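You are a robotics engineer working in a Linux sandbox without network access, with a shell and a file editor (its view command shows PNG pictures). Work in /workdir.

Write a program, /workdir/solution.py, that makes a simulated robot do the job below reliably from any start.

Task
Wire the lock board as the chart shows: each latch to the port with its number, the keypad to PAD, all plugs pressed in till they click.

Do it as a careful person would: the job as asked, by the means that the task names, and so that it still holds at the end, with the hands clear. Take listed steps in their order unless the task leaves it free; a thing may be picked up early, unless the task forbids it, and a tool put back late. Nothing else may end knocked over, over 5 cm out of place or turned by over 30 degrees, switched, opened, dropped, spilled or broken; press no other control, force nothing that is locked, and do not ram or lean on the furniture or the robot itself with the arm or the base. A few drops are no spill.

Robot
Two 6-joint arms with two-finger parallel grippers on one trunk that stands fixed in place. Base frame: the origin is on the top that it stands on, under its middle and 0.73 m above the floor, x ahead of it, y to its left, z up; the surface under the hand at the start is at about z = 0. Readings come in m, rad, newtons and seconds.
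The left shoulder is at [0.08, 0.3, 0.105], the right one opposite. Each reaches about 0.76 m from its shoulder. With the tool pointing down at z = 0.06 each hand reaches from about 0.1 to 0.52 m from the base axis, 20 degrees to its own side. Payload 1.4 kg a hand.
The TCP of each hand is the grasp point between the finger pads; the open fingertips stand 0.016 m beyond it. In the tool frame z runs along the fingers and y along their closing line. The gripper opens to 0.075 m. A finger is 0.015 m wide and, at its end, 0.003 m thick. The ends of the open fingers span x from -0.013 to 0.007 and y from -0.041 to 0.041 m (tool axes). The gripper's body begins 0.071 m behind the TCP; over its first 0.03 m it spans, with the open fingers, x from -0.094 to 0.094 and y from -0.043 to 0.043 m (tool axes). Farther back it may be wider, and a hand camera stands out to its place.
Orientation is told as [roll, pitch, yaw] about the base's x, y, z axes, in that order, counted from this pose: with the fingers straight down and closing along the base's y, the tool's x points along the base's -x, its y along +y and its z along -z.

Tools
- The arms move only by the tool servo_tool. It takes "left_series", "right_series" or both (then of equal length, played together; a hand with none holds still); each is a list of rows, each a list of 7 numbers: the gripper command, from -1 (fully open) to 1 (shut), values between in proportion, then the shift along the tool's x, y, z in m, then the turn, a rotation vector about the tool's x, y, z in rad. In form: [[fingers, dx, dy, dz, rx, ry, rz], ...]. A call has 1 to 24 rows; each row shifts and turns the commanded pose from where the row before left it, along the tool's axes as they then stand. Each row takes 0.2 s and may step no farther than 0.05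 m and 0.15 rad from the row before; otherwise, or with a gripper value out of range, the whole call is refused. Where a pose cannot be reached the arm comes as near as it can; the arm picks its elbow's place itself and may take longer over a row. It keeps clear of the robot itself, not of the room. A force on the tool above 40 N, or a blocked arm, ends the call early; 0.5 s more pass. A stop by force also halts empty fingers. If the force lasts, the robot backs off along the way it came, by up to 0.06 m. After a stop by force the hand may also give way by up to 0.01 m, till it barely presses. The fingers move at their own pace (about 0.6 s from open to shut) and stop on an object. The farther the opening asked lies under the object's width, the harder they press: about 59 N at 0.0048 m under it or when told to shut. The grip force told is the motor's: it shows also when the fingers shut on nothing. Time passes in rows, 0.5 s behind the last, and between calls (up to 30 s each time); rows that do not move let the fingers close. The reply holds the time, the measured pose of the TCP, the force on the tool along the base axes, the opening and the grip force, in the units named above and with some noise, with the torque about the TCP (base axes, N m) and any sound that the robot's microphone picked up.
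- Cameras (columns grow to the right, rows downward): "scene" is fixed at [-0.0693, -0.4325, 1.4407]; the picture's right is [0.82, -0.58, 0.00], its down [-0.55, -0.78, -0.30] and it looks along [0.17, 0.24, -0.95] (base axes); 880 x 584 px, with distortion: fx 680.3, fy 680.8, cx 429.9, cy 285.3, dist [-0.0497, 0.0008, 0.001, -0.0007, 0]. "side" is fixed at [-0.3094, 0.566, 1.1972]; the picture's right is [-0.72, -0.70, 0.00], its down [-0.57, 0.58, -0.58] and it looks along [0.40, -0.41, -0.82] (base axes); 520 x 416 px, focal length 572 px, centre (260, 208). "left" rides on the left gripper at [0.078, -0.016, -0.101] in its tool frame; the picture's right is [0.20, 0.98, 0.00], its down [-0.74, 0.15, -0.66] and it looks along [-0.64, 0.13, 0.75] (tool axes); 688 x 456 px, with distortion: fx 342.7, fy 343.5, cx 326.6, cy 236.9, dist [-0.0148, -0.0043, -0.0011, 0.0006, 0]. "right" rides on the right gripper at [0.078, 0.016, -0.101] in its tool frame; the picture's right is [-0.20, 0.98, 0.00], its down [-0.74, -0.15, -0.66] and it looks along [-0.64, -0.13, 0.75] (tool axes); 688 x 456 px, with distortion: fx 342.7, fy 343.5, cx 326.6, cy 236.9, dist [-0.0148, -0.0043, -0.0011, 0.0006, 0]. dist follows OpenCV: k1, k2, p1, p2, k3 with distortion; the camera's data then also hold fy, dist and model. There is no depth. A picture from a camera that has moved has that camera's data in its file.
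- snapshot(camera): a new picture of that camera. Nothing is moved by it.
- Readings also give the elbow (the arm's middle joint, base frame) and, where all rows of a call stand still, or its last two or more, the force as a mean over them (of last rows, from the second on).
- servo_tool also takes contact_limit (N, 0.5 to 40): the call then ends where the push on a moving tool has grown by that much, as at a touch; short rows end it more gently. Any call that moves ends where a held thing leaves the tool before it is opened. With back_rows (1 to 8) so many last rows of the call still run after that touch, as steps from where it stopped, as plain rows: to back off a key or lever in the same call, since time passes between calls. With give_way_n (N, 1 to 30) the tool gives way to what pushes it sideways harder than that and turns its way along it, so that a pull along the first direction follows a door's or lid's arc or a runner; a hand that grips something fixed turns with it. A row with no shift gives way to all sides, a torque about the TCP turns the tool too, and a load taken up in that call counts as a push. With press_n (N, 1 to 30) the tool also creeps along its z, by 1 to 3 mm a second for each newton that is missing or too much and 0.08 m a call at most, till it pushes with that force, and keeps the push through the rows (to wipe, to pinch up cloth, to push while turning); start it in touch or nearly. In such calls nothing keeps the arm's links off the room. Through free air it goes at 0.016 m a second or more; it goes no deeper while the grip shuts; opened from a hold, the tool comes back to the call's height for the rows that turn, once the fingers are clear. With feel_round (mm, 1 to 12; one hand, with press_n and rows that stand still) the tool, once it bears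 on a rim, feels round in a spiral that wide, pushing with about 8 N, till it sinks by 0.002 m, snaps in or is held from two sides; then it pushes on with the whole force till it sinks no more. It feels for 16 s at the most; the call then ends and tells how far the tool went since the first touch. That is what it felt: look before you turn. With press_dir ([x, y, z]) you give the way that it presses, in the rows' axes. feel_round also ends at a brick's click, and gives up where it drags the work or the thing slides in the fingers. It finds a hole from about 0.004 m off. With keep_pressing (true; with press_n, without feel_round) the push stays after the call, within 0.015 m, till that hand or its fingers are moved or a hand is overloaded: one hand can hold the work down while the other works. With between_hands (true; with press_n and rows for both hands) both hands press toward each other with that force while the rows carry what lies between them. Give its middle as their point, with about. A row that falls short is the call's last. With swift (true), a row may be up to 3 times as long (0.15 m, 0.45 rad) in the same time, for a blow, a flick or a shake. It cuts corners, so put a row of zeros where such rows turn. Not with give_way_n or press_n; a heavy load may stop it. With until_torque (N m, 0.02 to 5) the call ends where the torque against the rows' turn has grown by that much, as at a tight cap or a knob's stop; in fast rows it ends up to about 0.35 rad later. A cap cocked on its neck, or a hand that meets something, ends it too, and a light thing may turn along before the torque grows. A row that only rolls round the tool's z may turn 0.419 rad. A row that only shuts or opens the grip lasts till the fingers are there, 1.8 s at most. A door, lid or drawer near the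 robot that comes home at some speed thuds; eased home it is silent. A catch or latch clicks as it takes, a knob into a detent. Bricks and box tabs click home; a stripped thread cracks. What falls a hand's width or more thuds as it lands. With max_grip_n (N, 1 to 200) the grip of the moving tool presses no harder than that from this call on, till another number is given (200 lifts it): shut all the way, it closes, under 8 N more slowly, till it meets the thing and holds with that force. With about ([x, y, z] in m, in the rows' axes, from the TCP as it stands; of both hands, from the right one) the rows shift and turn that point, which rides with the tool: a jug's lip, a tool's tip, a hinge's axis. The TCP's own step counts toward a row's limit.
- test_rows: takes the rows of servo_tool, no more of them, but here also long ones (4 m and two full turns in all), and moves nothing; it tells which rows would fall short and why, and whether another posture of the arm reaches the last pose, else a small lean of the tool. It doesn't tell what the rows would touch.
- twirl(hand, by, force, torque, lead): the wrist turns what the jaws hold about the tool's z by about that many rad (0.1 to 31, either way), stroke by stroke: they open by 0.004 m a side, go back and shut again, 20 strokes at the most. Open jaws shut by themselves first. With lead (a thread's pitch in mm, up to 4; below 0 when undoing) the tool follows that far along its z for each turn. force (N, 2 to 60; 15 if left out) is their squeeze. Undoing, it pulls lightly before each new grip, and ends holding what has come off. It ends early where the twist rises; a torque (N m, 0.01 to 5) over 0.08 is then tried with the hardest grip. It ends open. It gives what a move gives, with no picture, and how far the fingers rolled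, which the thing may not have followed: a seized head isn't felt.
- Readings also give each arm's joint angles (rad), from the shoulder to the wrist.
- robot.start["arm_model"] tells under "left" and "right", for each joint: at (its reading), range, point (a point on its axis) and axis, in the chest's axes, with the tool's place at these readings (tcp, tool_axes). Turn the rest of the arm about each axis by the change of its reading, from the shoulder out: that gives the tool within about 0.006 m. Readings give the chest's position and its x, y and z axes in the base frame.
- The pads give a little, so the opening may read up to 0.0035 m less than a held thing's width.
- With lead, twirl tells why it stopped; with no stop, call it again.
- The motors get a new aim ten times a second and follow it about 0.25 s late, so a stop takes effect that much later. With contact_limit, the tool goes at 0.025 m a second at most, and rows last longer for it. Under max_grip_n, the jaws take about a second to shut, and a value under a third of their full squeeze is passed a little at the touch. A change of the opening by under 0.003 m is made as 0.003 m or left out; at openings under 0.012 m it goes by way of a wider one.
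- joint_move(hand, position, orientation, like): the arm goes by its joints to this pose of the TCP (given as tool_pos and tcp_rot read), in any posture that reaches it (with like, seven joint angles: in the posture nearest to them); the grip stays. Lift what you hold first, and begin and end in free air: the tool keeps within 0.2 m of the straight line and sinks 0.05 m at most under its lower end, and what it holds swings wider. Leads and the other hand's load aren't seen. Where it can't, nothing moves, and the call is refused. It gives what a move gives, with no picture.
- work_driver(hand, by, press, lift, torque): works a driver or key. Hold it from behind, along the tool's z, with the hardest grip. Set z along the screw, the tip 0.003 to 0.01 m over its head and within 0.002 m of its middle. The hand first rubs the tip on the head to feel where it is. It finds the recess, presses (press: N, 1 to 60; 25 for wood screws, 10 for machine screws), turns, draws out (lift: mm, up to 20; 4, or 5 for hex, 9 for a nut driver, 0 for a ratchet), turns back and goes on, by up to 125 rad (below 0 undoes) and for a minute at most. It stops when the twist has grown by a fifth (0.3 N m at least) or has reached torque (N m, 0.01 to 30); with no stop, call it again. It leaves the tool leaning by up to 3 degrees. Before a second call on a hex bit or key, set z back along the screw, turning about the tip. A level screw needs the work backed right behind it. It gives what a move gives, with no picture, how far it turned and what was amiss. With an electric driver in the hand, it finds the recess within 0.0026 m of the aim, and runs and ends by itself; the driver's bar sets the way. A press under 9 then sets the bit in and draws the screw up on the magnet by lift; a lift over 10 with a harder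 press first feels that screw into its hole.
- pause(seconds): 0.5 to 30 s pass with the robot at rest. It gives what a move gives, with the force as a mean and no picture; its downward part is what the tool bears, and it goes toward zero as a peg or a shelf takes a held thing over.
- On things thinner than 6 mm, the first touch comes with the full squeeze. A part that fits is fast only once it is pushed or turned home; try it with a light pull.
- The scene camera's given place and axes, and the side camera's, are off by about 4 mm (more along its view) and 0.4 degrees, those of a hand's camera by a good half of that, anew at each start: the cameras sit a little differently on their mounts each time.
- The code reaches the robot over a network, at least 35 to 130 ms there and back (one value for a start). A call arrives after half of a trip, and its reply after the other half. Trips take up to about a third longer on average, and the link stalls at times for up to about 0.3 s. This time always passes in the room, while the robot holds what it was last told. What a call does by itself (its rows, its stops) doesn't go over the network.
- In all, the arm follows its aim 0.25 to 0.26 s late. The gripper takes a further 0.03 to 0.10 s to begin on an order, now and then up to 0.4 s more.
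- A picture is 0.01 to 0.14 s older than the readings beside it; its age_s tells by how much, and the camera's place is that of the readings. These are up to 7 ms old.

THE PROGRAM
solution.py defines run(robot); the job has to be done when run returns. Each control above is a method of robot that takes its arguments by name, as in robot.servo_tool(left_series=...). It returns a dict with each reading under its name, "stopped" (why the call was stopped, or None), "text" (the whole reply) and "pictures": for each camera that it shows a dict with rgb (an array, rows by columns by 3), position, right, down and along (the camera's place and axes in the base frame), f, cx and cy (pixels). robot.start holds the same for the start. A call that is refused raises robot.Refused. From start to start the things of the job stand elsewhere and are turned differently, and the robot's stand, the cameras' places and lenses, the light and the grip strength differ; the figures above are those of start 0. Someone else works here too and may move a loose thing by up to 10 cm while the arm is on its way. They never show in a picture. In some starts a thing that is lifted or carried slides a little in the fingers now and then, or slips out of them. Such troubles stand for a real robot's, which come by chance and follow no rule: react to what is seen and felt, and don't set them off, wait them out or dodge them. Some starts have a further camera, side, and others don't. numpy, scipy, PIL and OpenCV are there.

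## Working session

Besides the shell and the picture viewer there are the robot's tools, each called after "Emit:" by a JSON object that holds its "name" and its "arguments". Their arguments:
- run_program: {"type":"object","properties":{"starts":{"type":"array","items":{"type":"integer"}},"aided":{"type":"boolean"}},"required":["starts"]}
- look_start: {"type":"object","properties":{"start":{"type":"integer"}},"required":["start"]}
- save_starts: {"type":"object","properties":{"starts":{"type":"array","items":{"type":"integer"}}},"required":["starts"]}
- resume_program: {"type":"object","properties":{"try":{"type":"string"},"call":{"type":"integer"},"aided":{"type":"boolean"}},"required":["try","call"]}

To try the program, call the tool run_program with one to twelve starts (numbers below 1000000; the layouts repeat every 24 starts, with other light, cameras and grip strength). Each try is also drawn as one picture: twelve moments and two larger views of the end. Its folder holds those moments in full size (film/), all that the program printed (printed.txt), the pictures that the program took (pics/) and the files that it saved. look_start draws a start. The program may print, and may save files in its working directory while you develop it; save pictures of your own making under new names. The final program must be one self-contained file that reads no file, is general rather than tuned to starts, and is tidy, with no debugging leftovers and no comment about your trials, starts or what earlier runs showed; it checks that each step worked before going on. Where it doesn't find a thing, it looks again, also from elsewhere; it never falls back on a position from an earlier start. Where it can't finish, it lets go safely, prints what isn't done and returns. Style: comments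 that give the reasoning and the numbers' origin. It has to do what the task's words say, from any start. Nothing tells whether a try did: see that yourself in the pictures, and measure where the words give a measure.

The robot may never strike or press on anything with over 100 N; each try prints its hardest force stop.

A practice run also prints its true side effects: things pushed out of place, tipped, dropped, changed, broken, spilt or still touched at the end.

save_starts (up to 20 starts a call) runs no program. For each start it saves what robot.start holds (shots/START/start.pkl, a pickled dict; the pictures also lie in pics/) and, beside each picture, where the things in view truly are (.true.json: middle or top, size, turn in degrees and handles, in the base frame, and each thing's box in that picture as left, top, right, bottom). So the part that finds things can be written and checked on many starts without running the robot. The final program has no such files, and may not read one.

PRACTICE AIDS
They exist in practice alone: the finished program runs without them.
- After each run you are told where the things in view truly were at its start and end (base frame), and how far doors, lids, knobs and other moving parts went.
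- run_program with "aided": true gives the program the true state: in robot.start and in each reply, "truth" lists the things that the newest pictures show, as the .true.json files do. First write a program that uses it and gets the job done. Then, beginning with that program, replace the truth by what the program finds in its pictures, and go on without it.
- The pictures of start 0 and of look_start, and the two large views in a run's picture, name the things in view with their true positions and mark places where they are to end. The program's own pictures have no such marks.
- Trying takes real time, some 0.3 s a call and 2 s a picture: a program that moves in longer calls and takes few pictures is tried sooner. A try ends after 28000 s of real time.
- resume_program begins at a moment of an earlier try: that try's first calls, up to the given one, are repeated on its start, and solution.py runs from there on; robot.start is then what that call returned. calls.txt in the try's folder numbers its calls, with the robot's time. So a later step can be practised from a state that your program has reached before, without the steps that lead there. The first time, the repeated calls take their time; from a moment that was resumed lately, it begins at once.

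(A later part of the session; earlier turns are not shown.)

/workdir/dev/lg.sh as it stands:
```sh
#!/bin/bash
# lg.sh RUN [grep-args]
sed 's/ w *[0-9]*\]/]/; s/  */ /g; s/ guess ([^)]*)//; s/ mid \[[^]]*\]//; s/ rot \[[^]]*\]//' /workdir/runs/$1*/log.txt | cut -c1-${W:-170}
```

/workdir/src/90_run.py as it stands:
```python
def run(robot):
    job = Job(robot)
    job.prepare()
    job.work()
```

```bash
cd /workdir; wc -l src/*.py dev/dbg.py; ls runs/024_start20 | head -30; cat src/10_base.py src/40_arm.py
```

```text
  135 src/10_base.py
  289 src/20_plate.py
  267 src/30_plug.py
   55 src/33_cord.py
   58 src/35_fingers.py
  226 src/40_arm.py
  172 src/50_room.py
  178 src/60_plan.py
  446 src/70_job.py
    4 src/90_run.py
  155 dev/dbg.py
 1985 total
calls.txt
cp0003.pkl
cp0017.pkl
cp0046.pkl
cp0064.pkl
cp0077.pkl
cp0108.pkl
cp0123.pkl
cp0157.pkl
film
film.png
log.txt
pics
printed.txt
solution.py
v
import copy
import itertools

import cv2
import numpy as np
from scipy.ndimage import map_coordinates
from scipy.spatial.distance import cdist
from scipy.spatial.transform import Rotation

# ---------------------------------------------------------------------------
# Rotations and the arms' kinematics
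# ---------------------------------------------------------------------------

UP = np.array([0.0, 0.0, 1.0])
TOOL_DOWN = np.diag([-1.0, 1.0, -1.0])    # tool axes at roll = pitch = yaw = 0
SIDE = {"left": 1, "right": -1}

# Joint ranges and link sizes are those of robot.start["arm_model"]; the third joint is a dummy.
# The elbow is straight at 0.24 rad, where the arm loses its hold on the tool, so it stays bent.
Q_LOW = np.array([-2.583, -1.536, -1.0, 0.4, -1.536, 0.035, -2.059])
Q_HIGH = np.array([3.019, 2.059, 1.0, 3.054, 1.536, 3.107, 2.059])
UPPER_ARM = 0.264
FOREARM = np.array([0.245, 0.0, 0.06])
WRIST_DROP = 0.074                        # from the wrist's pitch axis to its yaw axis
WRIST_TO_TCP = np.array([0.044, 0.0, 0.1663])


def rot_x(a):
    c, s = np.cos(a), np.sin(a)
    return np.array([[1, 0, 0], [0, c, -s], [0, s, c]])


def rot_y(a):
    c, s = np.cos(a), np.sin(a)
    return np.array([[c, 0, s], [0, 1, 0], [-s, 0, c]])


def rot_z(a):
    c, s = np.cos(a), np.sin(a)
    return np.array([[c, -s, 0], [s, c, 0], [0, 0, 1]])


def rot(vector):
    return cv2.Rodrigues(np.array(vector, float))[0]


def rot_vector(R):
    return Rotation.from_matrix(R).as_rotvec()


def norm(v):
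    return float(np.linalg.norm(v))


def first(option):
    return option[0]


def wrap(angle):
    return (angle + np.pi) % (2 * np.pi) - np.pi


def heading(angle):
    return np.array([np.cos(angle), np.sin(angle), 0.0])


def tool_axes(facing, tilt=0.0):
    """Fingers down, the camera's side of the hand toward the heading `facing`.

    A positive tilt swings the fingertips toward that heading and so raises the camera.
    """
    return rot_z(facing + np.pi) @ rot_y(tilt) @ TOOL_DOWN


def facing_of(R):
    return np.arctan2(R[0, 1], -R[1, 1])


def arm_base(hand):
    return np.array([0.06, 0.3 * SIDE[hand], 0.105])


def forward(hand, q):
    """TCP, tool axes and the joints' centres (shoulder, elbow, wrist pitch, wrist yaw)."""
    s = SIDE[hand]
    turn = rot_z(-s * q[0])
    fore = q[1] + q[3] - np.pi / 2
    wrist = turn @ rot_y(fore + q[4] - np.pi / 2)
    shoulder = arm_base(hand) + 0.02 * turn[:, 0]
    elbow = shoulder + turn @ rot_y(q[1])[:, 2] * UPPER_ARM
    pitch = elbow + turn @ rot_y(fore) @ FOREARM
    yaw = pitch - WRIST_DROP * wrist[:, 2]
    R = wrist @ rot_x(s * (q[5] - np.pi / 2)) @ rot_z(s * q[6]) @ TOOL_DOWN
    return yaw + R @ WRIST_TO_TCP, R, (shoulder, elbow, pitch, yaw)


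def inverse(hand, p, R):
    """Joint angles (elbow up) for a pose, whatever their ranges; None if the arm is too short."""
    s = SIDE[hand]
    w = p - R @ WRIST_TO_TCP - arm_base(hand)
    azimuth = np.arctan2(w[1], w[0])
    M = rot_z(-azimuth) @ R @ TOOL_DOWN
    pitch = np.arctan2(M[0, 2], M[2, 2])
    u = np.hypot(w[0], w[1]) + WRIST_DROP * np.sin(pitch) - 0.02
    v = w[2] + WRIST_DROP * np.cos(pitch)
    a, b, d = UPPER_ARM, norm(FOREARM), np.hypot(u, v)
    if not 0.05 < d < a + b - 0.001:
        return None
    q1 = np.arctan2(u, v) - np.arccos((a * a + d * d - b * b) / (2 * a * d))
    q3 = np.pi - np.arccos((a * a + b * b - d * d) / (2 * a * b)) + np.arctan2(FOREARM[2], FOREARM[0])
    return np.array([-s * azimuth, q1, 0.0, q3, pitch + np.pi - q1 - q3,
                     np.pi / 2 - s * np.arcsin(M[1, 2]), s * np.arctan2(M[1, 0], M[1, 1])])


def joint_margin(q):
    return -1.0 if q is None else float(np.minimum(q - Q_LOW, Q_HIGH - q).min())


def slope(function, x, step):
    """Jacobian by central differences; `step` is one number or one for each unknown."""
    step = np.broadcast_to(step, len(x))
    return np.array([(function(x + d) - function(x - d)) / (2 * h) for d, h in zip(np.diag(step), step)]).T


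def robust_fit(misfit, x0, spread, scale, start=None, rounds=6):
    """Gauss-Newton fit of x, a priori x0 +- spread, in which misfits beyond `scale` fade out."""
    x = np.array(x0 if start is None else start, float)
    spread = np.asarray(spread, float)
    for _ in range(rounds):
        e, J = misfit(x), slope(misfit, x, spread * 0.02) * spread
        w = 1 / (scale ** 2 + e ** 2)
        x += spread * np.linalg.solve(J.T @ (J * w[:, None]) + np.eye(len(x)), -J.T @ (w * e) - (x - x0) / spread)
    return x


# ---------------------------------------------------------------------------
# An arm that learns where it truly is
# ---------------------------------------------------------------------------

# How far each joint trails its command while it moves (rad), and how stiff it is (N m / rad);
# both fitted to the joints' readings against their commands.
FRICTION = np.array([0.0045, 0.012, 0.0, 0.007, 0.010, 0.008, 0.008])
STIFFNESS = np.array([80, 80, np.inf, 80, 20, 20, 20])
# The unknowns between readings and truth, with their spread: six joint offsets, the give of
# shoulder and elbow with reach, the plate's place, and a small rest (shift, turn) that holds
# only near the pose where it was seen.
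ERROR_SPREAD = np.array([0.03, 0.02, 0.02, 0.04, 0.04, 0.05, 0.03, 0.03, 0.012, 0.012, 0.001,
                         0.001, 0.001, 0.001, 0.005, 0.005, 0.005])
LOCAL = slice(11, 17)
FULL_OPENING = 0.075


class Setback(Exception):
    """A step did not work out; the job goes on from what is then seen."""


class Arm:
    def __init__(self, robot, hand):
        self.robot, self.hand = robot, hand
        self.mount = camera_mount(hand)
        self.error, self.cov = np.zeros(len(ERROR_SPREAD)), np.diag(ERROR_SPREAD ** 2)
        self.grip = -1.0
        self.heard = ""
        self.q = None
        self.read(robot.start)
        self.command = self.q                   # the joint angles last commanded
        picture = robot.start["pictures"][hand]
        place = measure_mount(View(picture), self.mount, self.opening)
        if place is not None:
            self.mount = self.mount[0], place
        self.open_view = self.masked(picture)   # what the open fingers leave free of the picture

    # -- where the hand is

    def read(self, reply):
        h = self.hand
        R = Rotation.from_euler("xyz", reply[h + "_tcp_rot"]).as_matrix() @ TOOL_DOWN
        # The pose is read more finely than the joints.
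        q = inverse(h, np.array(reply[h + "_tool_pos"]), R)
        coarse = np.array(reply[h + "_joint angles"])
        q = q if q is not None and np.abs(q - coarse).max() < 0.02 else coarse
        if self.q is not None:
            kept = np.ones(len(self.error))
            kept[LOCAL] = np.exp(-norm(q - self.q) / 0.6)
            self.error *= kept
            self.cov = self.cov * np.outer(kept, kept) + np.diag((1 - kept ** 2) * ERROR_SPREAD ** 2)
        self.q = q
        self.opening, self.squeeze = reply[h + "_grip_width"], reply[h + "_grasp_force"]
        self.heard += str(reply.get("heard", ""))
        self.reply = reply
        return reply

    def true_pose(self, q, error=None):
        error = self.error if error is None else error
        _, _, (shoulder, elbow, _, wrist) = forward(self.hand, q)
        offset = np.array([*error[:2], 0.0, *error[2:6]])
        offset[1] += error[6] * (np.hypot(*(wrist - shoulder)[:2]) - 0.3)
        offset[3] += error[7] * (np.hypot(*(wrist - elbow)[:2]) - 0.25)
        p, R, _ = forward(self.hand, q + offset)
        return p + error[8:11] + error[11:14], rot(error[14:17]) @ R

    @property
    def pose(self):
        return self.true_pose(self.q)

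    def at(self, point):
        """Where a point that rides with the tool is."""
        p, R = self.pose
        return p + R @ point

    def joints_for(self, p, R, rounds=3):
        """The readings at which the tool truly has this pose; None if the arm is too short."""
        aim_p, aim_R = p, R
        for _ in range(rounds):
            q = inverse(self.hand, aim_p, aim_R)
            if q is None:
                return None
            got_p, got_R = self.true_pose(q)
            aim_p, aim_R = aim_p + p - got_p, R @ got_R.T @ aim_R
        return inverse(self.hand, aim_p, aim_R)

    def camera_pose(self, error=None):
        p, R = self.true_pose(self.q, error)
        return R @ self.mount[0], p + R @ self.mount[1]

    def filtered(self, misfit, noise, loose):
        """The error and its covariance after a measurement; misfits beyond `loose` fade out."""
        x, prior = self.error.copy(), np.linalg.inv(self.cov)
        for scale in (8 * loose, 4 * loose, 2 * loose, loose, loose):
            e, J = misfit(x), slope(misfit, x, 1e-4)
            w = 1 / (noise ** 2 * (1 + (e / scale) ** 2) ** 2)
            information = prior + J.T @ (J * w[:, None])
            x -= np.linalg.solve(information, J.T @ (w * e) + prior @ (x - self.error))
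        return x, np.linalg.inv(information)

    def picture(self):
        return self.masked(self.robot.snapshot(camera=self.hand)["pictures"][self.hand])

    def masked(self, picture):
        view = View(picture).seen_from(self.camera_pose())
        for polygon in finger_outlines(view, self.mount, self.opening):
            cv2.fillConvexPoly(view.free, np.round(polygon).astype(np.int32), 0.0)
        view.free[355:] = 0                     # the gripper's rails fill the picture's foot
        return view

    def sight_plate(self, view, plate):
        """Correct the arm's error by the plate's landmarks; gives how many of them agree."""
        def centre(error):
            p, R = self.true_pose(self.q, error)
            return p + R[:, 2] * max(p[2], 0.0)

        if view.shows([plate.point(x, y) for x, y, _, _ in MARKS]).sum() < 3:
            return 0
        J = slope(centre, self.error, 1e-4)
        doubt = 1000 * np.sqrt(np.trace(J @ self.cov @ J.T))
        error, cov, agree = self.error, self.cov, 0
        if doubt > 8:
            seen, _ = search_plate([view], plate.origin, (0.07, 0.07), plate.yaw + np.radians(np.arange(-10, 11, 2)))
            points, pixels = seen.marks_in(view, 9.0)
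            points = plate.point(*seen.local(points).T)
        else:
            points, pixels = plate.marks_in(view, 3 * doubt + 3)
        for final in (False, True):
            if len(points) < 3:
                agree = 0
                break

            def misfit(x):
                return (view.project(points, self.camera_pose(x)) - pixels).ravel()

            error, cov = self.filtered(misfit, 0.3, 1.5)
            agree = int((np.linalg.norm(misfit(error).reshape(-1, 2), axis=1) < 1.2).sum())
            if not final:
                view.R, view.t = self.camera_pose(error)
                points, pixels = plate.marks_in(view, 2.4)
        if agree >= (3 if doubt <= 8 else 7):
            self.error, self.cov = error, cov
        else:
            agree = 0
        view.R, view.t = self.camera_pose()
        return agree

    # -- moving

    def send(self, joints, **options):
        """Command these joint angles in turn, in rows within the servo's limits."""
        rows = []
        last_p, last_R, _ = forward(self.hand, self.command)
        for q in np.clip(joints, Q_LOW + 0.002, Q_HIGH - 0.002):
            p, R, _ = forward(self.hand, q)
            turn = rot_vector(last_R.T @ R)
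            n = int(max(norm(p - last_p) / 0.049, norm(turn) / 0.148)) + 1
            rows += [[float(v) for v in (self.grip, *(last_R @ rot(turn * k / n)).T @ (p - last_p) / n, *turn / n)]
                     for k in range(n)]
            last_p, last_R, self.command = p, R, q
        for i in range(0, len(rows), 24):
            stopped = self.read(self.robot.servo_tool(**{self.hand + "_series": rows[i:i + 24]}, **options))["stopped"]
            if stopped:
                self.rebase()
                raise Setback(f"the {self.hand} arm was stopped: {stopped}")

    def rebase(self):
        """Make the commanded pose known again, by a joint move to where the arm is."""
        self.command = np.clip(self.q, Q_LOW + 0.01, Q_HIGH - 0.01)
        p, R, _ = forward(self.hand, self.command)
        angles = Rotation.from_matrix(R @ TOOL_DOWN).as_euler("xyz")
        self.read(self.robot.joint_move(hand=self.hand, position=p.tolist(), orientation=angles.tolist(),
                                        like=self.command.tolist()))

    def open_to(self, width):
        """The fingers' opening from the next move on; 0 shuts them."""
        self.grip = 1 - 2 * width / FULL_OPENING

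    def wait(self, rows=1, **options):
        self.send([self.command] * rows, **options)

    def check_reach(self, joints):
        if min(map(joint_margin, joints)) < -0.05:
            raise Setback(f"the {self.hand} arm does not reach")

    def through(self, joints, **options):
        """Follow joint waypoints, each joint led by its friction so that it arrives."""
        self.check_reach(joints)
        commands, last, lead = [], self.q, np.clip(self.command - self.q, -2.5 * FRICTION, 2.5 * FRICTION)
        for q in joints:
            way, moving = np.sign(q - last), np.abs(q - last) > 0.0012
            # A joint that already pulls the right way keeps the lead that it has shown to need.
            lead = np.where(moving, way * np.where(way * lead > 0.7 * FRICTION, way * lead, FRICTION), lead)
            last = np.where(moving, q, last)
            commands.append(q + lead)
        self.send(commands, **options)

    def move(self, *poses, step=0.03, **options):
        """Go in straight lines through `poses`, by `step` in a row at most."""
        joints, (last_p, last_R) = [], self.pose
        for p, R in poses:
            turn = rot_vector(R @ last_R.T)
            n = int(max(norm(p - last_p) / step, norm(turn) / 0.125)) + 1
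            joints += [self.joints_for(last_p + (p - last_p) * k / n, rot(turn * k / n) @ last_R)
                       for k in range(1, n + 1)]
            last_p, last_R = p, R
        self.through(joints, **options)

    def settle(self, pose, point, tolerance, tries):
        """Nudge the joints until the tool's `point` is within the tolerance of its aim."""
        for _ in range(tries):
            if norm((pose[0] + pose[1] @ point - self.at(point)) * [1, 1, 0.6]) < tolerance:
                break
            self.move(pose)

    def bear(self, poses, point, force, rows=2):
        """Go through poses at which `point` pushes with `force`; the soft joints need commands beyond them."""
        def place(q):
            p, R, _ = forward(self.hand, q)
            return p + R @ point

        joints = [self.joints_for(*pose) for pose in poses]
        self.check_reach(joints)
        lead = force @ slope(place, joints[-1], 1e-4) / STIFFNESS + FRICTION * np.tanh((joints[-1] - self.q) / 0.002)
        stops = [self.command] + [q + lead for q in joints]
        self.send([q for a, b in zip(stops, stops[1:]) for q in np.linspace(a, b, rows + 1)[1:]])
```

```bash
cd /workdir; cat dev/dbg.py; cat dev/mk.py; dev/lg.sh 024_start20 | grep -n -A22 INSERT | head -110
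```

```text
import pickle, time, traceback, os, functools
np.set_printoptions(precision=1, suppress=True, linewidth=220)
D = np.degrees
G = dict(calls=0, t=0.0, n=0, job=None, w0=time.time(), view=None, truth=None)

def log(*a):
    with open("log.txt", "a") as f:
        print(f"[{G['calls']:4d} {G['t']:6.1f} w{time.time() - G['w0']:4.0f}]", *a, file=f)

class Proxy:
    def __init__(self, robot):
        self._r = robot; self.start = robot.start; self.Refused = robot.Refused
    def __getattr__(self, name):
        def call(**kw):
            r = getattr(self._r, name)(**kw)
            G['calls'] += 1; G['t'] = r.get("time_s", G['t'])
            if r.get("heard") or r.get("stopped"): log("   !!", name, "heard", r.get("heard"), "stopped", r.get("stopped"))
            if name == "snapshot": G['truth'] = r.get("truth")
            return r
        return call

def loc(p): return G['job'].room.plate.local(p) + [0, 0, 18]
def hs(h): return f"(x{h.place[0]*1000:.1f} y{h.place[1]*1000:.1f} z{h.place[2]*1000:.1f} a{D(h.angle):.0f}{'' if h.across else ' n'})"
def ps(p): return f"{p.kind[0]}{loc(p.place)} hd{D(np.arctan2(p.nose[1], p.nose[0])):.0f} tl{D(np.arccos(-p.nose[2])):.0f} y{abs(p.axes[2,1]):.1f} q{p.quality:.2f}"
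def pos(pose): return f"{loc(pose[0])} f{D(facing_of(pose[1])):.0f} t{D(np.arcsin(pose[1][:, 2] @ heading(facing_of(pose[1])))):.0f} r{D(np.arcsin(pose[1][2, 1])):.0f}"
def near_truth(arm, p):
    out = []
    for t in G['truth'] or []:
        if t["name"].endswith("plug"):
            c = np.array(t["centre"]) + arm.error[8:11]
            if norm(c - p) < 0.025: out.append(f"TRUE{loc(c)} hd{t['yaw'] - 90:.0f} tl{t['tilt']}")
    return " ".join(out)

def wrap_method(cls, name, before=None, after=None):
    old = getattr(cls, name)
    @functools.wraps(old)
    def new(self, *a, **k):
        if before: before(self, *a, **k)
        r = old(self, *a, **k)
        if after: after(self, r, *a, **k)
        return r
    setattr(cls, name, new)

def save_view(arm, view):
    G['n'] += 1; G['view'] = view
    os.makedirs("v", exist_ok=True)
    pickle.dump(dict(png=cv2.imencode(".png", view.rgb)[1], K=view.K, dist=view.dist, R=view.R, t=view.t, hand=arm.hand, mount=arm.mount,
                     opening=arm.opening, truth=G['truth'], error=arm.error.copy(), q=arm.q, command=arm.command, plate=(G['job'].room.plate.origin, G['job'].room.plate.yaw), pose=arm.pose), open(f"v/{G['n']:03d}.pkl", "wb"))

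_sp = Arm.sight_plate
def sight(self, view, plate):
    p0 = self.at(GRIP); n = _sp(self, view, plate); save_view(self, view)
    log(f"  v{G['n']} {self.hand} {pos(self.pose)} marks {n} d{(self.at(GRIP) - p0) * 1000}")
    return n
Arm.sight_plate = sight

_fh = fit_held
def fit_held(view, guess, *a):
    h, q = _fh(view, guess, *a); arm = G['job'].active
    log(f"    held {hs(h)} q{q:.2f} guess {hs(guess)} open {arm.opening*1000:.1f}/{arm.squeeze} tip {loc(arm.at(h.tip))} mid {loc(arm.at(h.place))}", near_truth(arm, arm.at(h.place)))
    return h, q

_pi = plugs_in
def plugs_in(*a, **k):
    t = time.process_time(); r = _pi(*a, **k)
    log(f"    plugs ({time.process_time() - t:.1f}s)", "; ".join(ps(p) for p in r)[:400]); return r

def checkpoint(job, *a):
    job.pending = list(a) if isinstance(a[0], Planner) else None
    if job.pending: a[0].known = {}
    robot = job.robot
    job.robot = None
    for arm in job.arms.values(): arm.robot = None; arm.open_view.rgb = arm.open_view.rgb[:1, :1]; arm.reply = {k: v for k, v in arm.reply.items() if k != "pictures"}
    def plain(o):
        if isinstance(o, (Job, Arm, Room, Plate, Plug, Planner, Held, View)): return ("OBJ", type(o).__name__, id(o), plain(o.__dict__))
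        if isinstance(o, dict): return {k: plain(v) for k, v in o.items()}
        if isinstance(o, list): return [plain(v) for v in o]
        return o
    pickle.dump((plain(job), G['calls'], G['n']), open(f"cp{G['calls']:04d}.pkl", "wb"))
    job.robot = robot
    for arm in job.arms.values(): arm.robot = robot
    log("  cp") if job.pending else log("=== CONNECT", *a)

def restore(path, robot):
    data, G['calls'], G['n'] = pickle.load(open(path, "rb")); made = {}
    def live(o):
        if isinstance(o, tuple) and len(o) == 4 and isinstance(o[0], str) and o[0] == "OBJ":
            if o[2] not in made:
                cls = globals()[o[1]]; made[o[2]] = cls.__new__(cls); made[o[2]].__dict__.update(live(o[3]))
            return made[o[2]]
        if isinstance(o, dict): return {k: live(v) for k, v in o.items()}
        if isinstance(o, list): return [live(v) for v in o]
        return o
    job = live(data); job.robot = robot
    for arm in job.arms.values(): arm.robot = robot
    return job

wrap_method(Job, "connect", before=checkpoint)
wrap_method(Job, "seat", before=checkpoint)
wrap_method(Job, "prepare", after=lambda s, r: log("plate", s.room.plate.origin * 1000, D(s.room.plate.yaw), "chart", s.room.chart, "spots", len(s.spots), "mounts", [a.mount[1] * 1000 for a in s.arms.values()]))
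wrap_method(Job, "best_of", after=lambda s, r, plugs, *a: log(f"  best of {len(plugs)}: {r[0]:.1f}", *((ps(r[1]), r[2].arm.hand, pos(r[3].pose)) if r[1] else ())))
wrap_method(Job, "track", after=lambda s, r, *a: log("    track", ps(r), near_truth(s.active, r.place)))
wrap_method(Job, "turn", before=lambda s, arm, t, h: log(f"  TURN {hs(t.held)} -> {D(t.angle):.0f} at {loc(t.spot)} way {t.way} tilts {D(np.array(t.tilts))}"))
wrap_method(Job, "insert", before=lambda s, arm, socket, held, facing, *a: log(f"  INSERT {socket} {hs(held)} facing {D(facing):.0f}"))
wrap_method(Job, "recover", before=lambda s: log("  RECOVER", traceback.format_exc().strip().splitlines()[-1]))
wrap_method(Planner, "grasp", after=lambda s, r, plug, *a, **k: k.get("near") is not None and log(f"    grasp {r[0]:.1f}", *((pos(r[1].pose), hs(r[1].held), r[1].opening) if r[1] else ())))
def bear_log(arm, r, poses, point, force, *a):
    log("      bear", force, "aim", loc(poses[-1][0] + poses[-1][1] @ point), "got", loc(arm.at(point)), "F", np.array(arm.reply[arm.hand + "_ft_force"]), "rot", D(rot_vector(arm.pose[1] @ poses[-1][1].T)))
wrap_method(Arm, "bear", after=bear_log)
wrap_method(Job, "slide_in", after=lambda s, r, arm, held, facing, hole: log("      slid", r, (arm.at(held.tip) - hole) * 1000))
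wrap_method(Job, "fetch", before=lambda s, end, *a: log("  FETCH", ps(end)))
_pf = plan_fetch
def plan_fetch(room, arm, cord, landing):
    r = _pf(room, arm, cord, landing); log("    fetch plan", arm.hand, loc(landing), f"{r[0]:.1f}", pos(r[1][1]) if r[1] else ""); return r
_tc = trace_cord
def trace_cord(*a):
    r = _tc(*a); log(f"    trace {ps(r[0]) if r[0] else None} steps {len(r[1]) - 1} misfit {r[2]:.2f} last {loc(r[1][-1])} zmax {r[1][:, 2].max() * 1000:.0f}"); return r
_cg = Job.check_grip
def check_grip(arm):
    if not 0.0122 < arm.opening < 0.0157: log("    bad grip", arm.opening)
    _cg(arm)
Job.check_grip = staticmethod(check_grip)
wrap_method(Job, "gauged", after=lambda s, r, arm, held: log("    GAUGED", hs(r), "tip", loc(arm.at(r.tip))))
_route = Room.route
def route(self, arm, goal, height):
    j, g = _route(self, arm, goal, height)
    if g < 0.008: log(f"    route gap {g*1000:.0f}")
    return j, g
Room.route = route

class Enough(BaseException): pass

def run(robot):
    robot = Proxy(robot); G['w0'] = time.time()
    try:
        if RESUME:
            job = G['job'] = restore(RESUME, robot)
        else:
            job = G['job'] = Job(robot)
        if LIMIT:
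            count = [0]
            def stop(*a):
                count[0] += 1
                if count[0] > LIMIT: checkpoint(job, "stop"); raise Enough
            wrap_method(Job, "connect", before=stop)
        if not RESUME: job.prepare()
        elif getattr(job, "pending", None):
            try: job.seat(*job.pending)
            except Setback as why: print(why); job.recover()
        job.work()
    except Enough:
        pass
    except Exception:
        log(traceback.format_exc()); print(traceback.format_exc()[-150:])
    log("END seated", list(job.room.seated)); print("seated", len(job.room.seated), "t", G['t'], "wall", round(time.time() - G['w0']))
# usage: mk.py [limit] [checkpoint]   (debug build)    |   mk.py final
import glob,sys
a=sys.argv[1:]
files=sorted(glob.glob('/workdir/src/[0-8]*.py'))
if a and a[0]=='final':
    text="\n\n\n".join(open(f).read().strip("\n") for f in files+['/workdir/src/90_run.py'])+"\n"
else:
    text="\n\n\n".join(open(f).read().strip("\n") for f in files+['/workdir/dev/dbg.py']+a[2:])+"\n"
    text+=f"LIMIT={int(a[0]) if a else 0}\nRESUME={('/workdir/runs/'+a[1]) if len(a)>1 and a[1]!='-' else None!r}\n"
compile(text,'solution.py','exec')
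open('/workdir/solution.py','w').write(text)
print(len(text.splitlines()),'lines')
33:[ 31 41.5] INSERT keypad (x-6.2 y0.2 z15.1 a11) facing 270
34-[ 33 42.5] v12 right [-150.5 -109.1 84.9] f-90 t-10 r0 marks 26 d[-0.2 -2.7 -0.4]
35-[ 33 42.5] held (x-7.9 y0.2 z16.6 a8) q0.93 open 13.9/53.1 tip [-150.7 -97.3 45.1] 
36-[ 34 43.8] over [-1.3 0.3 4.9]
37-[ 35 45.0] bear [-0. -0. -3.5] aim [-151. -97. 15.] got [-152.9 -98.3 17.3] F [ 0.9 1.4 10. ]
38-[ 36 45.0] v13 right [-152.6 -106.3 57.9] f-90 t-8 r1 marks 21 d[-0.3 1.8 0.2]
39-[ 36 45.0] held (x-8.0 y0.1 z17.0 a9) q0.89 open 13.9/53.0 tip [-153.2 -96.8 17.1] 
40-[ 36 45.0] GAUGED (x-7.3 y0.2 z16.0 a9) tip [-153.3 -97.6 18. ]
41-[ 38 47.0] v14 right [-162.4 -107.8 61.2] f-91 t-9 r-0 marks 24 d[ 0.7 -1.3 -0.8]
42-[ 41 49.7] over [ 0.5 -0.1 2.6]
43-[ 42 50.9] bear [-0. -0. -3.5] aim [-165. -97. 15.] got [-164.8 -97.5 15.1] F [3. 1.9 4.1]
44-[ 43 52.3] !! servo_tool heard snap stopped None
45-[ 43 52.3] bear [ -0. -0. -18.] aim [-165. -97. 9.] got [-166.6 -97.9 3.7] F [-1.1 -0.1 17. ]
46-[ 46 56.1] === CONNECT blue PAD keypad
47-[ 48 58.9] v15 right [-182.7 -52. 129.7] f-30 t15 r0 marks 14 d[-1.5 -0.8 -1.8]
48-[ 48 58.9] plugs (0.0s) 
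49-[ 50 62.9] v16 right [-208.3 -117.8 168.2] f-120 t-15 r-0 marks 31 d[-1.5 -0.3 0.9]
50-[ 50 62.9] plugs (0.1s) b[ -34.8 -228.2 12.6] hd109 tl110 y0.2 q0.89
51-[ 50 62.9] best of 1: 11.0 b[ -34.8 -228.2 12.6] hd109 tl110 y0.2 q0.89 right [ -32.2 -236.2 19.5] f109 t35 r1
52-[ 52 69.8] v17 right [ -19.5 -264.4 64.5] f108 t35 r1 marks 5 d[ 1.6 1.1 -0. ]
53-[ 52 69.8] plugs (0.1s) b[ -34.2 -228.4 13.3] hd-75 tl75 y0.9 q0.87
54-[ 52 69.8] track b[ -34.2 -228.4 13.3] hd-75 tl75 y0.9 q0.87 
55-[ 52 69.8] grasp 9.2 [ -35.2 -222.1 22.9] f106 t-10 r-5 (x-4.6 y0.0 z10.5 a-65 n)
--
102:[ 94 119.7] INSERT PAD (x7.8 y-0.1 z15.1 a10) facing 270
103-[ 96 121.7] v32 right [-68.7 3.3 88.3] f-89 t-10 r0 marks 17 d[ 0.3 -0.8 -0.5]
104-[ 96 121.7] held (x7.8 y-0.1 z15.3 a11) q0.81 open 13.9/53.6 tip [-68.8 -1.8 46.8] 
105-[ 97 123.1] over [0.9 0.6 4.8]
106-[ 98 124.3] bear [-0. -0. -3.5] aim [-68. 0. 15.] got [-68.6 -1.3 16.8] F [1.7 2.6 8.6]
107-[ 99 124.3] v33 right [-68.4 4. 58.5] f-90 t-10 r0 marks 16 d[0.1 0.3 0.2]
108-[ 99 124.3] held (x7.7 y-0.1 z15.2 a11) q0.86 open 13.9/52.6 tip [-68.4 -1.3 17.1] 
109-[ 99 124.3] GAUGED (x8.3 y0.0 z14.2 a11) tip [-68.6 -2.1 18. ]
110-[ 101 126.2] v34 right [-81. 5.6 60.1] f-90 t-10 r1 marks 15 d[ 0.5 -1.1 -1.3]
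111-[ 103 128.1] over [-0.4 -0.2 4.8]
112-[ 104 129.3] bear [-0. -0. -3.5] aim [-82. 0. 15.] got [-82.3 -0.6 13.4] F [2.2 1. 5.1]
113-[ 105 130.7] !! servo_tool heard snap stopped None
114-[ 105 130.7] bear [ -0. -0. -18.] aim [-82. 0. 9.] got [-83. -1. 2.9] F [ 2.2 2.4 15.4]
115-[ 108 134.1] === CONNECT red latch 2 None
116-[ 110 137.2] v35 right [ -33.3 -245.3 169.8] f-60 t29 r-1 marks 6 d[-1. 1.7 0.1]
117-[ 110 137.2] plugs (0.5s) r[ 92.4 -294.5 7.2] hd-13 tl90 y0.0 q0.93; r[ -72.9 -282.3 7.1] hd80 tl90 y0.0 q0.93; r[-202.2 -285.8 7.5] hd90 tl90 y0.0 q0.93; r[-154.1 -285.8
118-[ 112 139.5] v36 right [-126.7 -263.4 122.1] f-60 t15 r1 marks 19 d[-0.6 1. -0.4]
119-[ 112 139.5] plugs (0.4s) r[ -72.1 -281.6 4.7] hd79 tl91 y0.0 q0.91; r[-155.3 -285.2 4.4] hd91 tl90 y0.0 q0.91; r[-202.1 -285.6 7.2] hd90 tl90 y0.0 q0.90; r[-119.9 -273.3
120-[ 112 139.5] best of 6: 8.2 r[ -72.1 -281.6 4.7] hd79 tl91 y0.0 q0.91 right [ -73.6 -288.8 12.4] f79 t36 r1
121-[ 115 157.0] v37 right [ -78.9 -322. 57.4] f79 t35 r2 marks 0 d[0. 0. 0.]
122-[ 115 157.0] track r[ -73.6 -281.6 5.7] hd80 tl91 y0.0 q0.91 TRUE[ -60.1 -282.7 5.3] hd80 tl90
123-[ 115 157.0] grasp 6.0 [ -74.7 -288.8 13.4] f80 t36 r-1 (x1.5 y0.0 z10.5 a55)
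124-[ 117 158.7] v38 right [ -75.6 -300.1 27.4] f80 t35 r-0 marks 3 d[ 0.4 -1.2 -0.8]
--
145:[ 135 179.4] INSERT latch 2 (x-4.4 y0.2 z15.8 a31) facing 135
146-[ 137 181.5] v45 right [ 46.7 -147.5 82.3] f134 t-31 r0 marks 4 d[-0.2 -0.6 0.2]
147-[ 137 181.5] held (x-5.3 y0.0 z16.5 a32) q0.82 open 13.9/53.0 tip [ 55.6 -156.3 48.8] TRUE[ 67.6 -156.8 70. ] hd-226 tl2
148-[ 138 182.9] over [0.6 0.4 1.9]
149-[ 139 184.1] bear [-0. -0. -3.5] aim [ 55.6 -156.4 15. ] got [ 54.9 -156.2 17.5] F [2.3 1.4 6.2]
150-[ 140 184.1] v46 right [ 45.8 -147.1 50.7] f135 t-32 r-0 marks 3 d[ 0.3 -0.5 -0. ]
151-[ 140 184.1] held (x-5.2 y0.0 z16.3 a32) q0.87 open 13.9/53.1 tip [ 54.9 -156.4 17.6] TRUE[ 66.6 -156.8 39. ] hd-226 tl1
152-[ 140 184.1] GAUGED (x-4.5 y0.2 z15.4 a32) tip [ 54.2 -155.6 18. ]
153-[ 142 185.7] v47 right [ 51. -142. 54.4] f135 t-32 r-0 marks 4 d[-0.2 0.2 -0.3]
154-[ 145 188.3] over [-3.1 -1.6 2.1]
155-[ 146 189.5] bear [-0. -0. -3.5] aim [ 62. -150. 15.] got [ 57.9 -151.2 17.1] F [ 3.1 2.4 10.3]
156-[ 147 189.5] v48 right [ 49.7 -142.9 50.7] f135 t-32 r-1 marks 4 d[ 0. -0.3 0.9]
157-[ 147 189.5] held (x-5.1 y0.1 z16.2 a32) q0.92 open 13.9/52.9 tip [ 58.8 -152.4 17.7] TRUE[ 70.6 -152.8 39. ] hd-225 tl1
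158-[ 147 189.5] GAUGED (x-4.6 y0.2 z15.5 a32) tip [ 58.3 -151.8 18. ]
159-[ 149 190.9] v49 right [ 52.6 -139.6 51.2] f135 t-31 r0 marks 3 d[-0.5 1.6 -1.1]
160-[ 152 193.6] over [-1.4 -0.8 4.2]
161-[ 153 194.9] bear [-0. -0. -3.5] aim [ 62. -150. 15.] got [ 61.2 -148.7 14.3] F [-4.7 -2.4 2.6]
162-[ 154 196.3] !! servo_tool heard snap stopped None
163-[ 154 196.3] bear [ -0. -0. -18.] aim [ 62. -150. 9.] got [ 59.3 -149.6 3.9] F [-4.1 -1.5 18. ]
164-[ 157 199.9] === CONNECT stop
165-[ 157 199.9] END seated ['keypad', 'PAD', 'latch 2']
```

```bash
cd /workdir; grep -n -A48 "def gauged" runs/024_start20/solution.py; dev/lg.sh 024_start7 | grep -n -A25 INSERT | head -60
```

```text
1593:    def gauged(self, arm, held):
1594-        """The plug that stands on the board's level, seen anew. A picture tells the line of sight
1595-        to it well but its distance badly; the touch tells that."""
1596-        held = self.see_held(arm, held)
1597-        sight = held.place - arm.mount[1]
1598-        stretch = (TOP - arm.at(held.tip)[2]) / (arm.pose[1] @ sight)[2]
1599-        return held.at(held.place + np.clip(stretch, -0.05, 0.05) * sight, held.angle)
1600-
1601-    def push(self, arm, held, facing, hole):
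1602-        """Push the plug home in steps of force; tells whether it clicked."""
1603-        arm.heard = ""
1604-        # A plug snaps in at 15 to 22 N, 9 mm deep; from about 27 N on it slides in the fingers.
1605-        for force in (18, 26):
1606-            arm.bear([upright_pose(held, facing, hole - 0.009 * UP)], held.tip, -force * UP, 4)
1607-            if "snap" in arm.heard:
1608-                break
1609-        arm.send([(arm.command + arm.q) / 2, arm.q])
1610-        return "snap" in arm.heard
1611-
1612-    def insert(self, arm, socket, held, facing, height):
1613-        hole = self.room.plate.point(*SOCKETS[socket])
1614-        # The flat to touch lies clear of the socket: beside a round one, along a blue one, off the keys.
1615-        aside = 0.009 * heading(facing + np.pi / 2) if held.kind == "red" else 0.014 * self.room.plate.R[:, 0]
1616-        self.travel(arm, upright_pose(held, facing, hole + aside + 0.03 * UP), height)
1617-        for side in (1, -1, 1):
1618-            held = self.see_held(arm, held)
1619-            arm.move(upright_pose(held, facing, hole + side * aside + 0.005 * UP), step=0.012)
1620-            self.set_down(arm, held, facing, hole + side * aside)
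1621-            for _ in range(2):
1622-                held = self.gauged(arm, held)
1623-                over = upright_pose(held, facing, hole + 0.004 * UP)
1624-                arm.move(shifted(arm.pose, 0.006 * UP), over, step=0.006)
1625-                self.look(arm)
1626-                arm.settle(over, held.tip, 0.001, 3)
1627-                if self.set_down(arm, held, facing, hole) > 0.0022:
1628-                    if self.push(arm, held, facing, hole):
1629-                        return
1630-                    break
1631-            arm.move(shifted(arm.pose, 0.02 * UP), step=0.005)
1632-        raise Setback(f"the plug does not click into {socket}")
1633-
1634-    def release(self, arm):
1635-        arm.open_to(RELEASE_OPENING)
1636-        for _ in range(3):
1637-            arm.wait(2, max_grip_n=200)
1638-            if arm.opening > 0.022:
1639-                break
1640-        self.taken_from = None
1641-        arm.move(shifted(arm.pose, 0.02 * UP), backed(shifted(arm.pose, 0.02 * UP), 0.025), step=0.015)
31:[ 31 40.5] INSERT keypad (x-6.6 y0.0 z16.4 a23) facing 270
32-[ 33 41.5] v11 right [-155.6 -111. 76.5] f-90 t-22 r-0 marks 24 d[-0.3 -1.5 -2.2]
33-[ 33 41.5] held (x-6.8 y0.1 z16.5 a22) q0.91 open 14.0/57.0 tip [-155.6 -98.7 38.6] 
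34-[ 34 42.9] over [-1.6 0.4 7.7]
35-[ 35 44.1] bear [-0. -0. -3.5] aim [-151. -97. 15.] got [-153.9 -99.7 16.5] F [0.8 2.8 9.2]
36-[ 36 44.1] v12 right [-153.5 -111.6 56.1] f-90 t-21 r0 marks 21 d[0.1 0.2 1.7]
37-[ 36 44.1] held (x-6.8 y0.1 z16.5 a21) q0.90 open 14.0/56.7 tip [-153.8 -99.3 18.2] 
38-[ 36 44.1] GAUGED (x-6.9 y0.1 z16.8 a21) tip [-153.8 -99. 18. ]
39-[ 38 45.7] v13 right [-156.9 -112. 56.4] f-91 t-21 r-0 marks 22 d[ 2.1 -1.2 -1.9]
40-[ 41 48.6] over [-0.9 -0.7 4.9]
41-[ 42 49.8] bear [-0. -0. -3.5] aim [-165. -97. 15.] got [-165.2 -99.2 16.7] F [0.5 0.5 7.3]
42-[ 43 49.8] v14 right [-166.5 -110.7 56.4] f-90 t-21 r0 marks 22 d[-1.6 0.8 1.6]
43-[ 43 49.8] held (x-6.8 y0.1 z16.6 a21) q0.88 open 14.0/56.9 tip [-166.8 -98.6 18.4] 
44-[ 43 49.8] GAUGED (x-7.1 y0.0 z17.1 a21) tip [-166.8 -98. 18. ]
45-[ 45 51.2] v15 right [-164.5 -111.8 56.6] f-90 t-21 r0 marks 23 d[-0.8 0.2 -1.3]
46-[ 48 54.1] over [-0.6 -0.1 4.7]
47-[ 49 55.4] bear [-0. -0. -3.5] aim [-165. -97. 15.] got [-164.6 -100.2 16.7] F [-3.5 -4.6 3.5]
48-[ 51 57.0] v16 right [-164.8 -114.9 73.7] f-90 t-20 r0 marks 25 d[-0.6 0.1 -1.4]
49-[ 51 57.0] held (x-6.7 y0.1 z16.5 a22) q0.92 open 14.0/57.0 tip [-164.9 -103.5 35.6] 
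50-[ 52 58.4] over [ 2.6 -2.1 2.1]
51-[ 53 59.6] bear [-0. -0. -3.5] aim [-179. -97. 15.] got [-177.3 -99.6 17.6] F [3. 3.4 5.8]
52-[ 54 59.6] v17 right [-174.2 -113.2 56.3] f-90 t-22 r0 marks 21 d[ 3.1 -1.2 0.8]
53-[ 54 59.6] held (x-6.7 y0.1 z16.5 a22) q0.89 open 14.0/57.1 tip [-174.2 -101. 18.5] 
54-[ 54 59.6] GAUGED (x-7.2 y-0.0 z17.2 a22) tip [-174.1 -100.3 18. ]
55-[ 56 61.3] v18 right [-168.4 -111.7 60.5] f-90 t-21 r0 marks 20 d[-2.5 0.8 0.1]
56-[ 59 64.2] over [ 1.6 -1.9 3.3]
```

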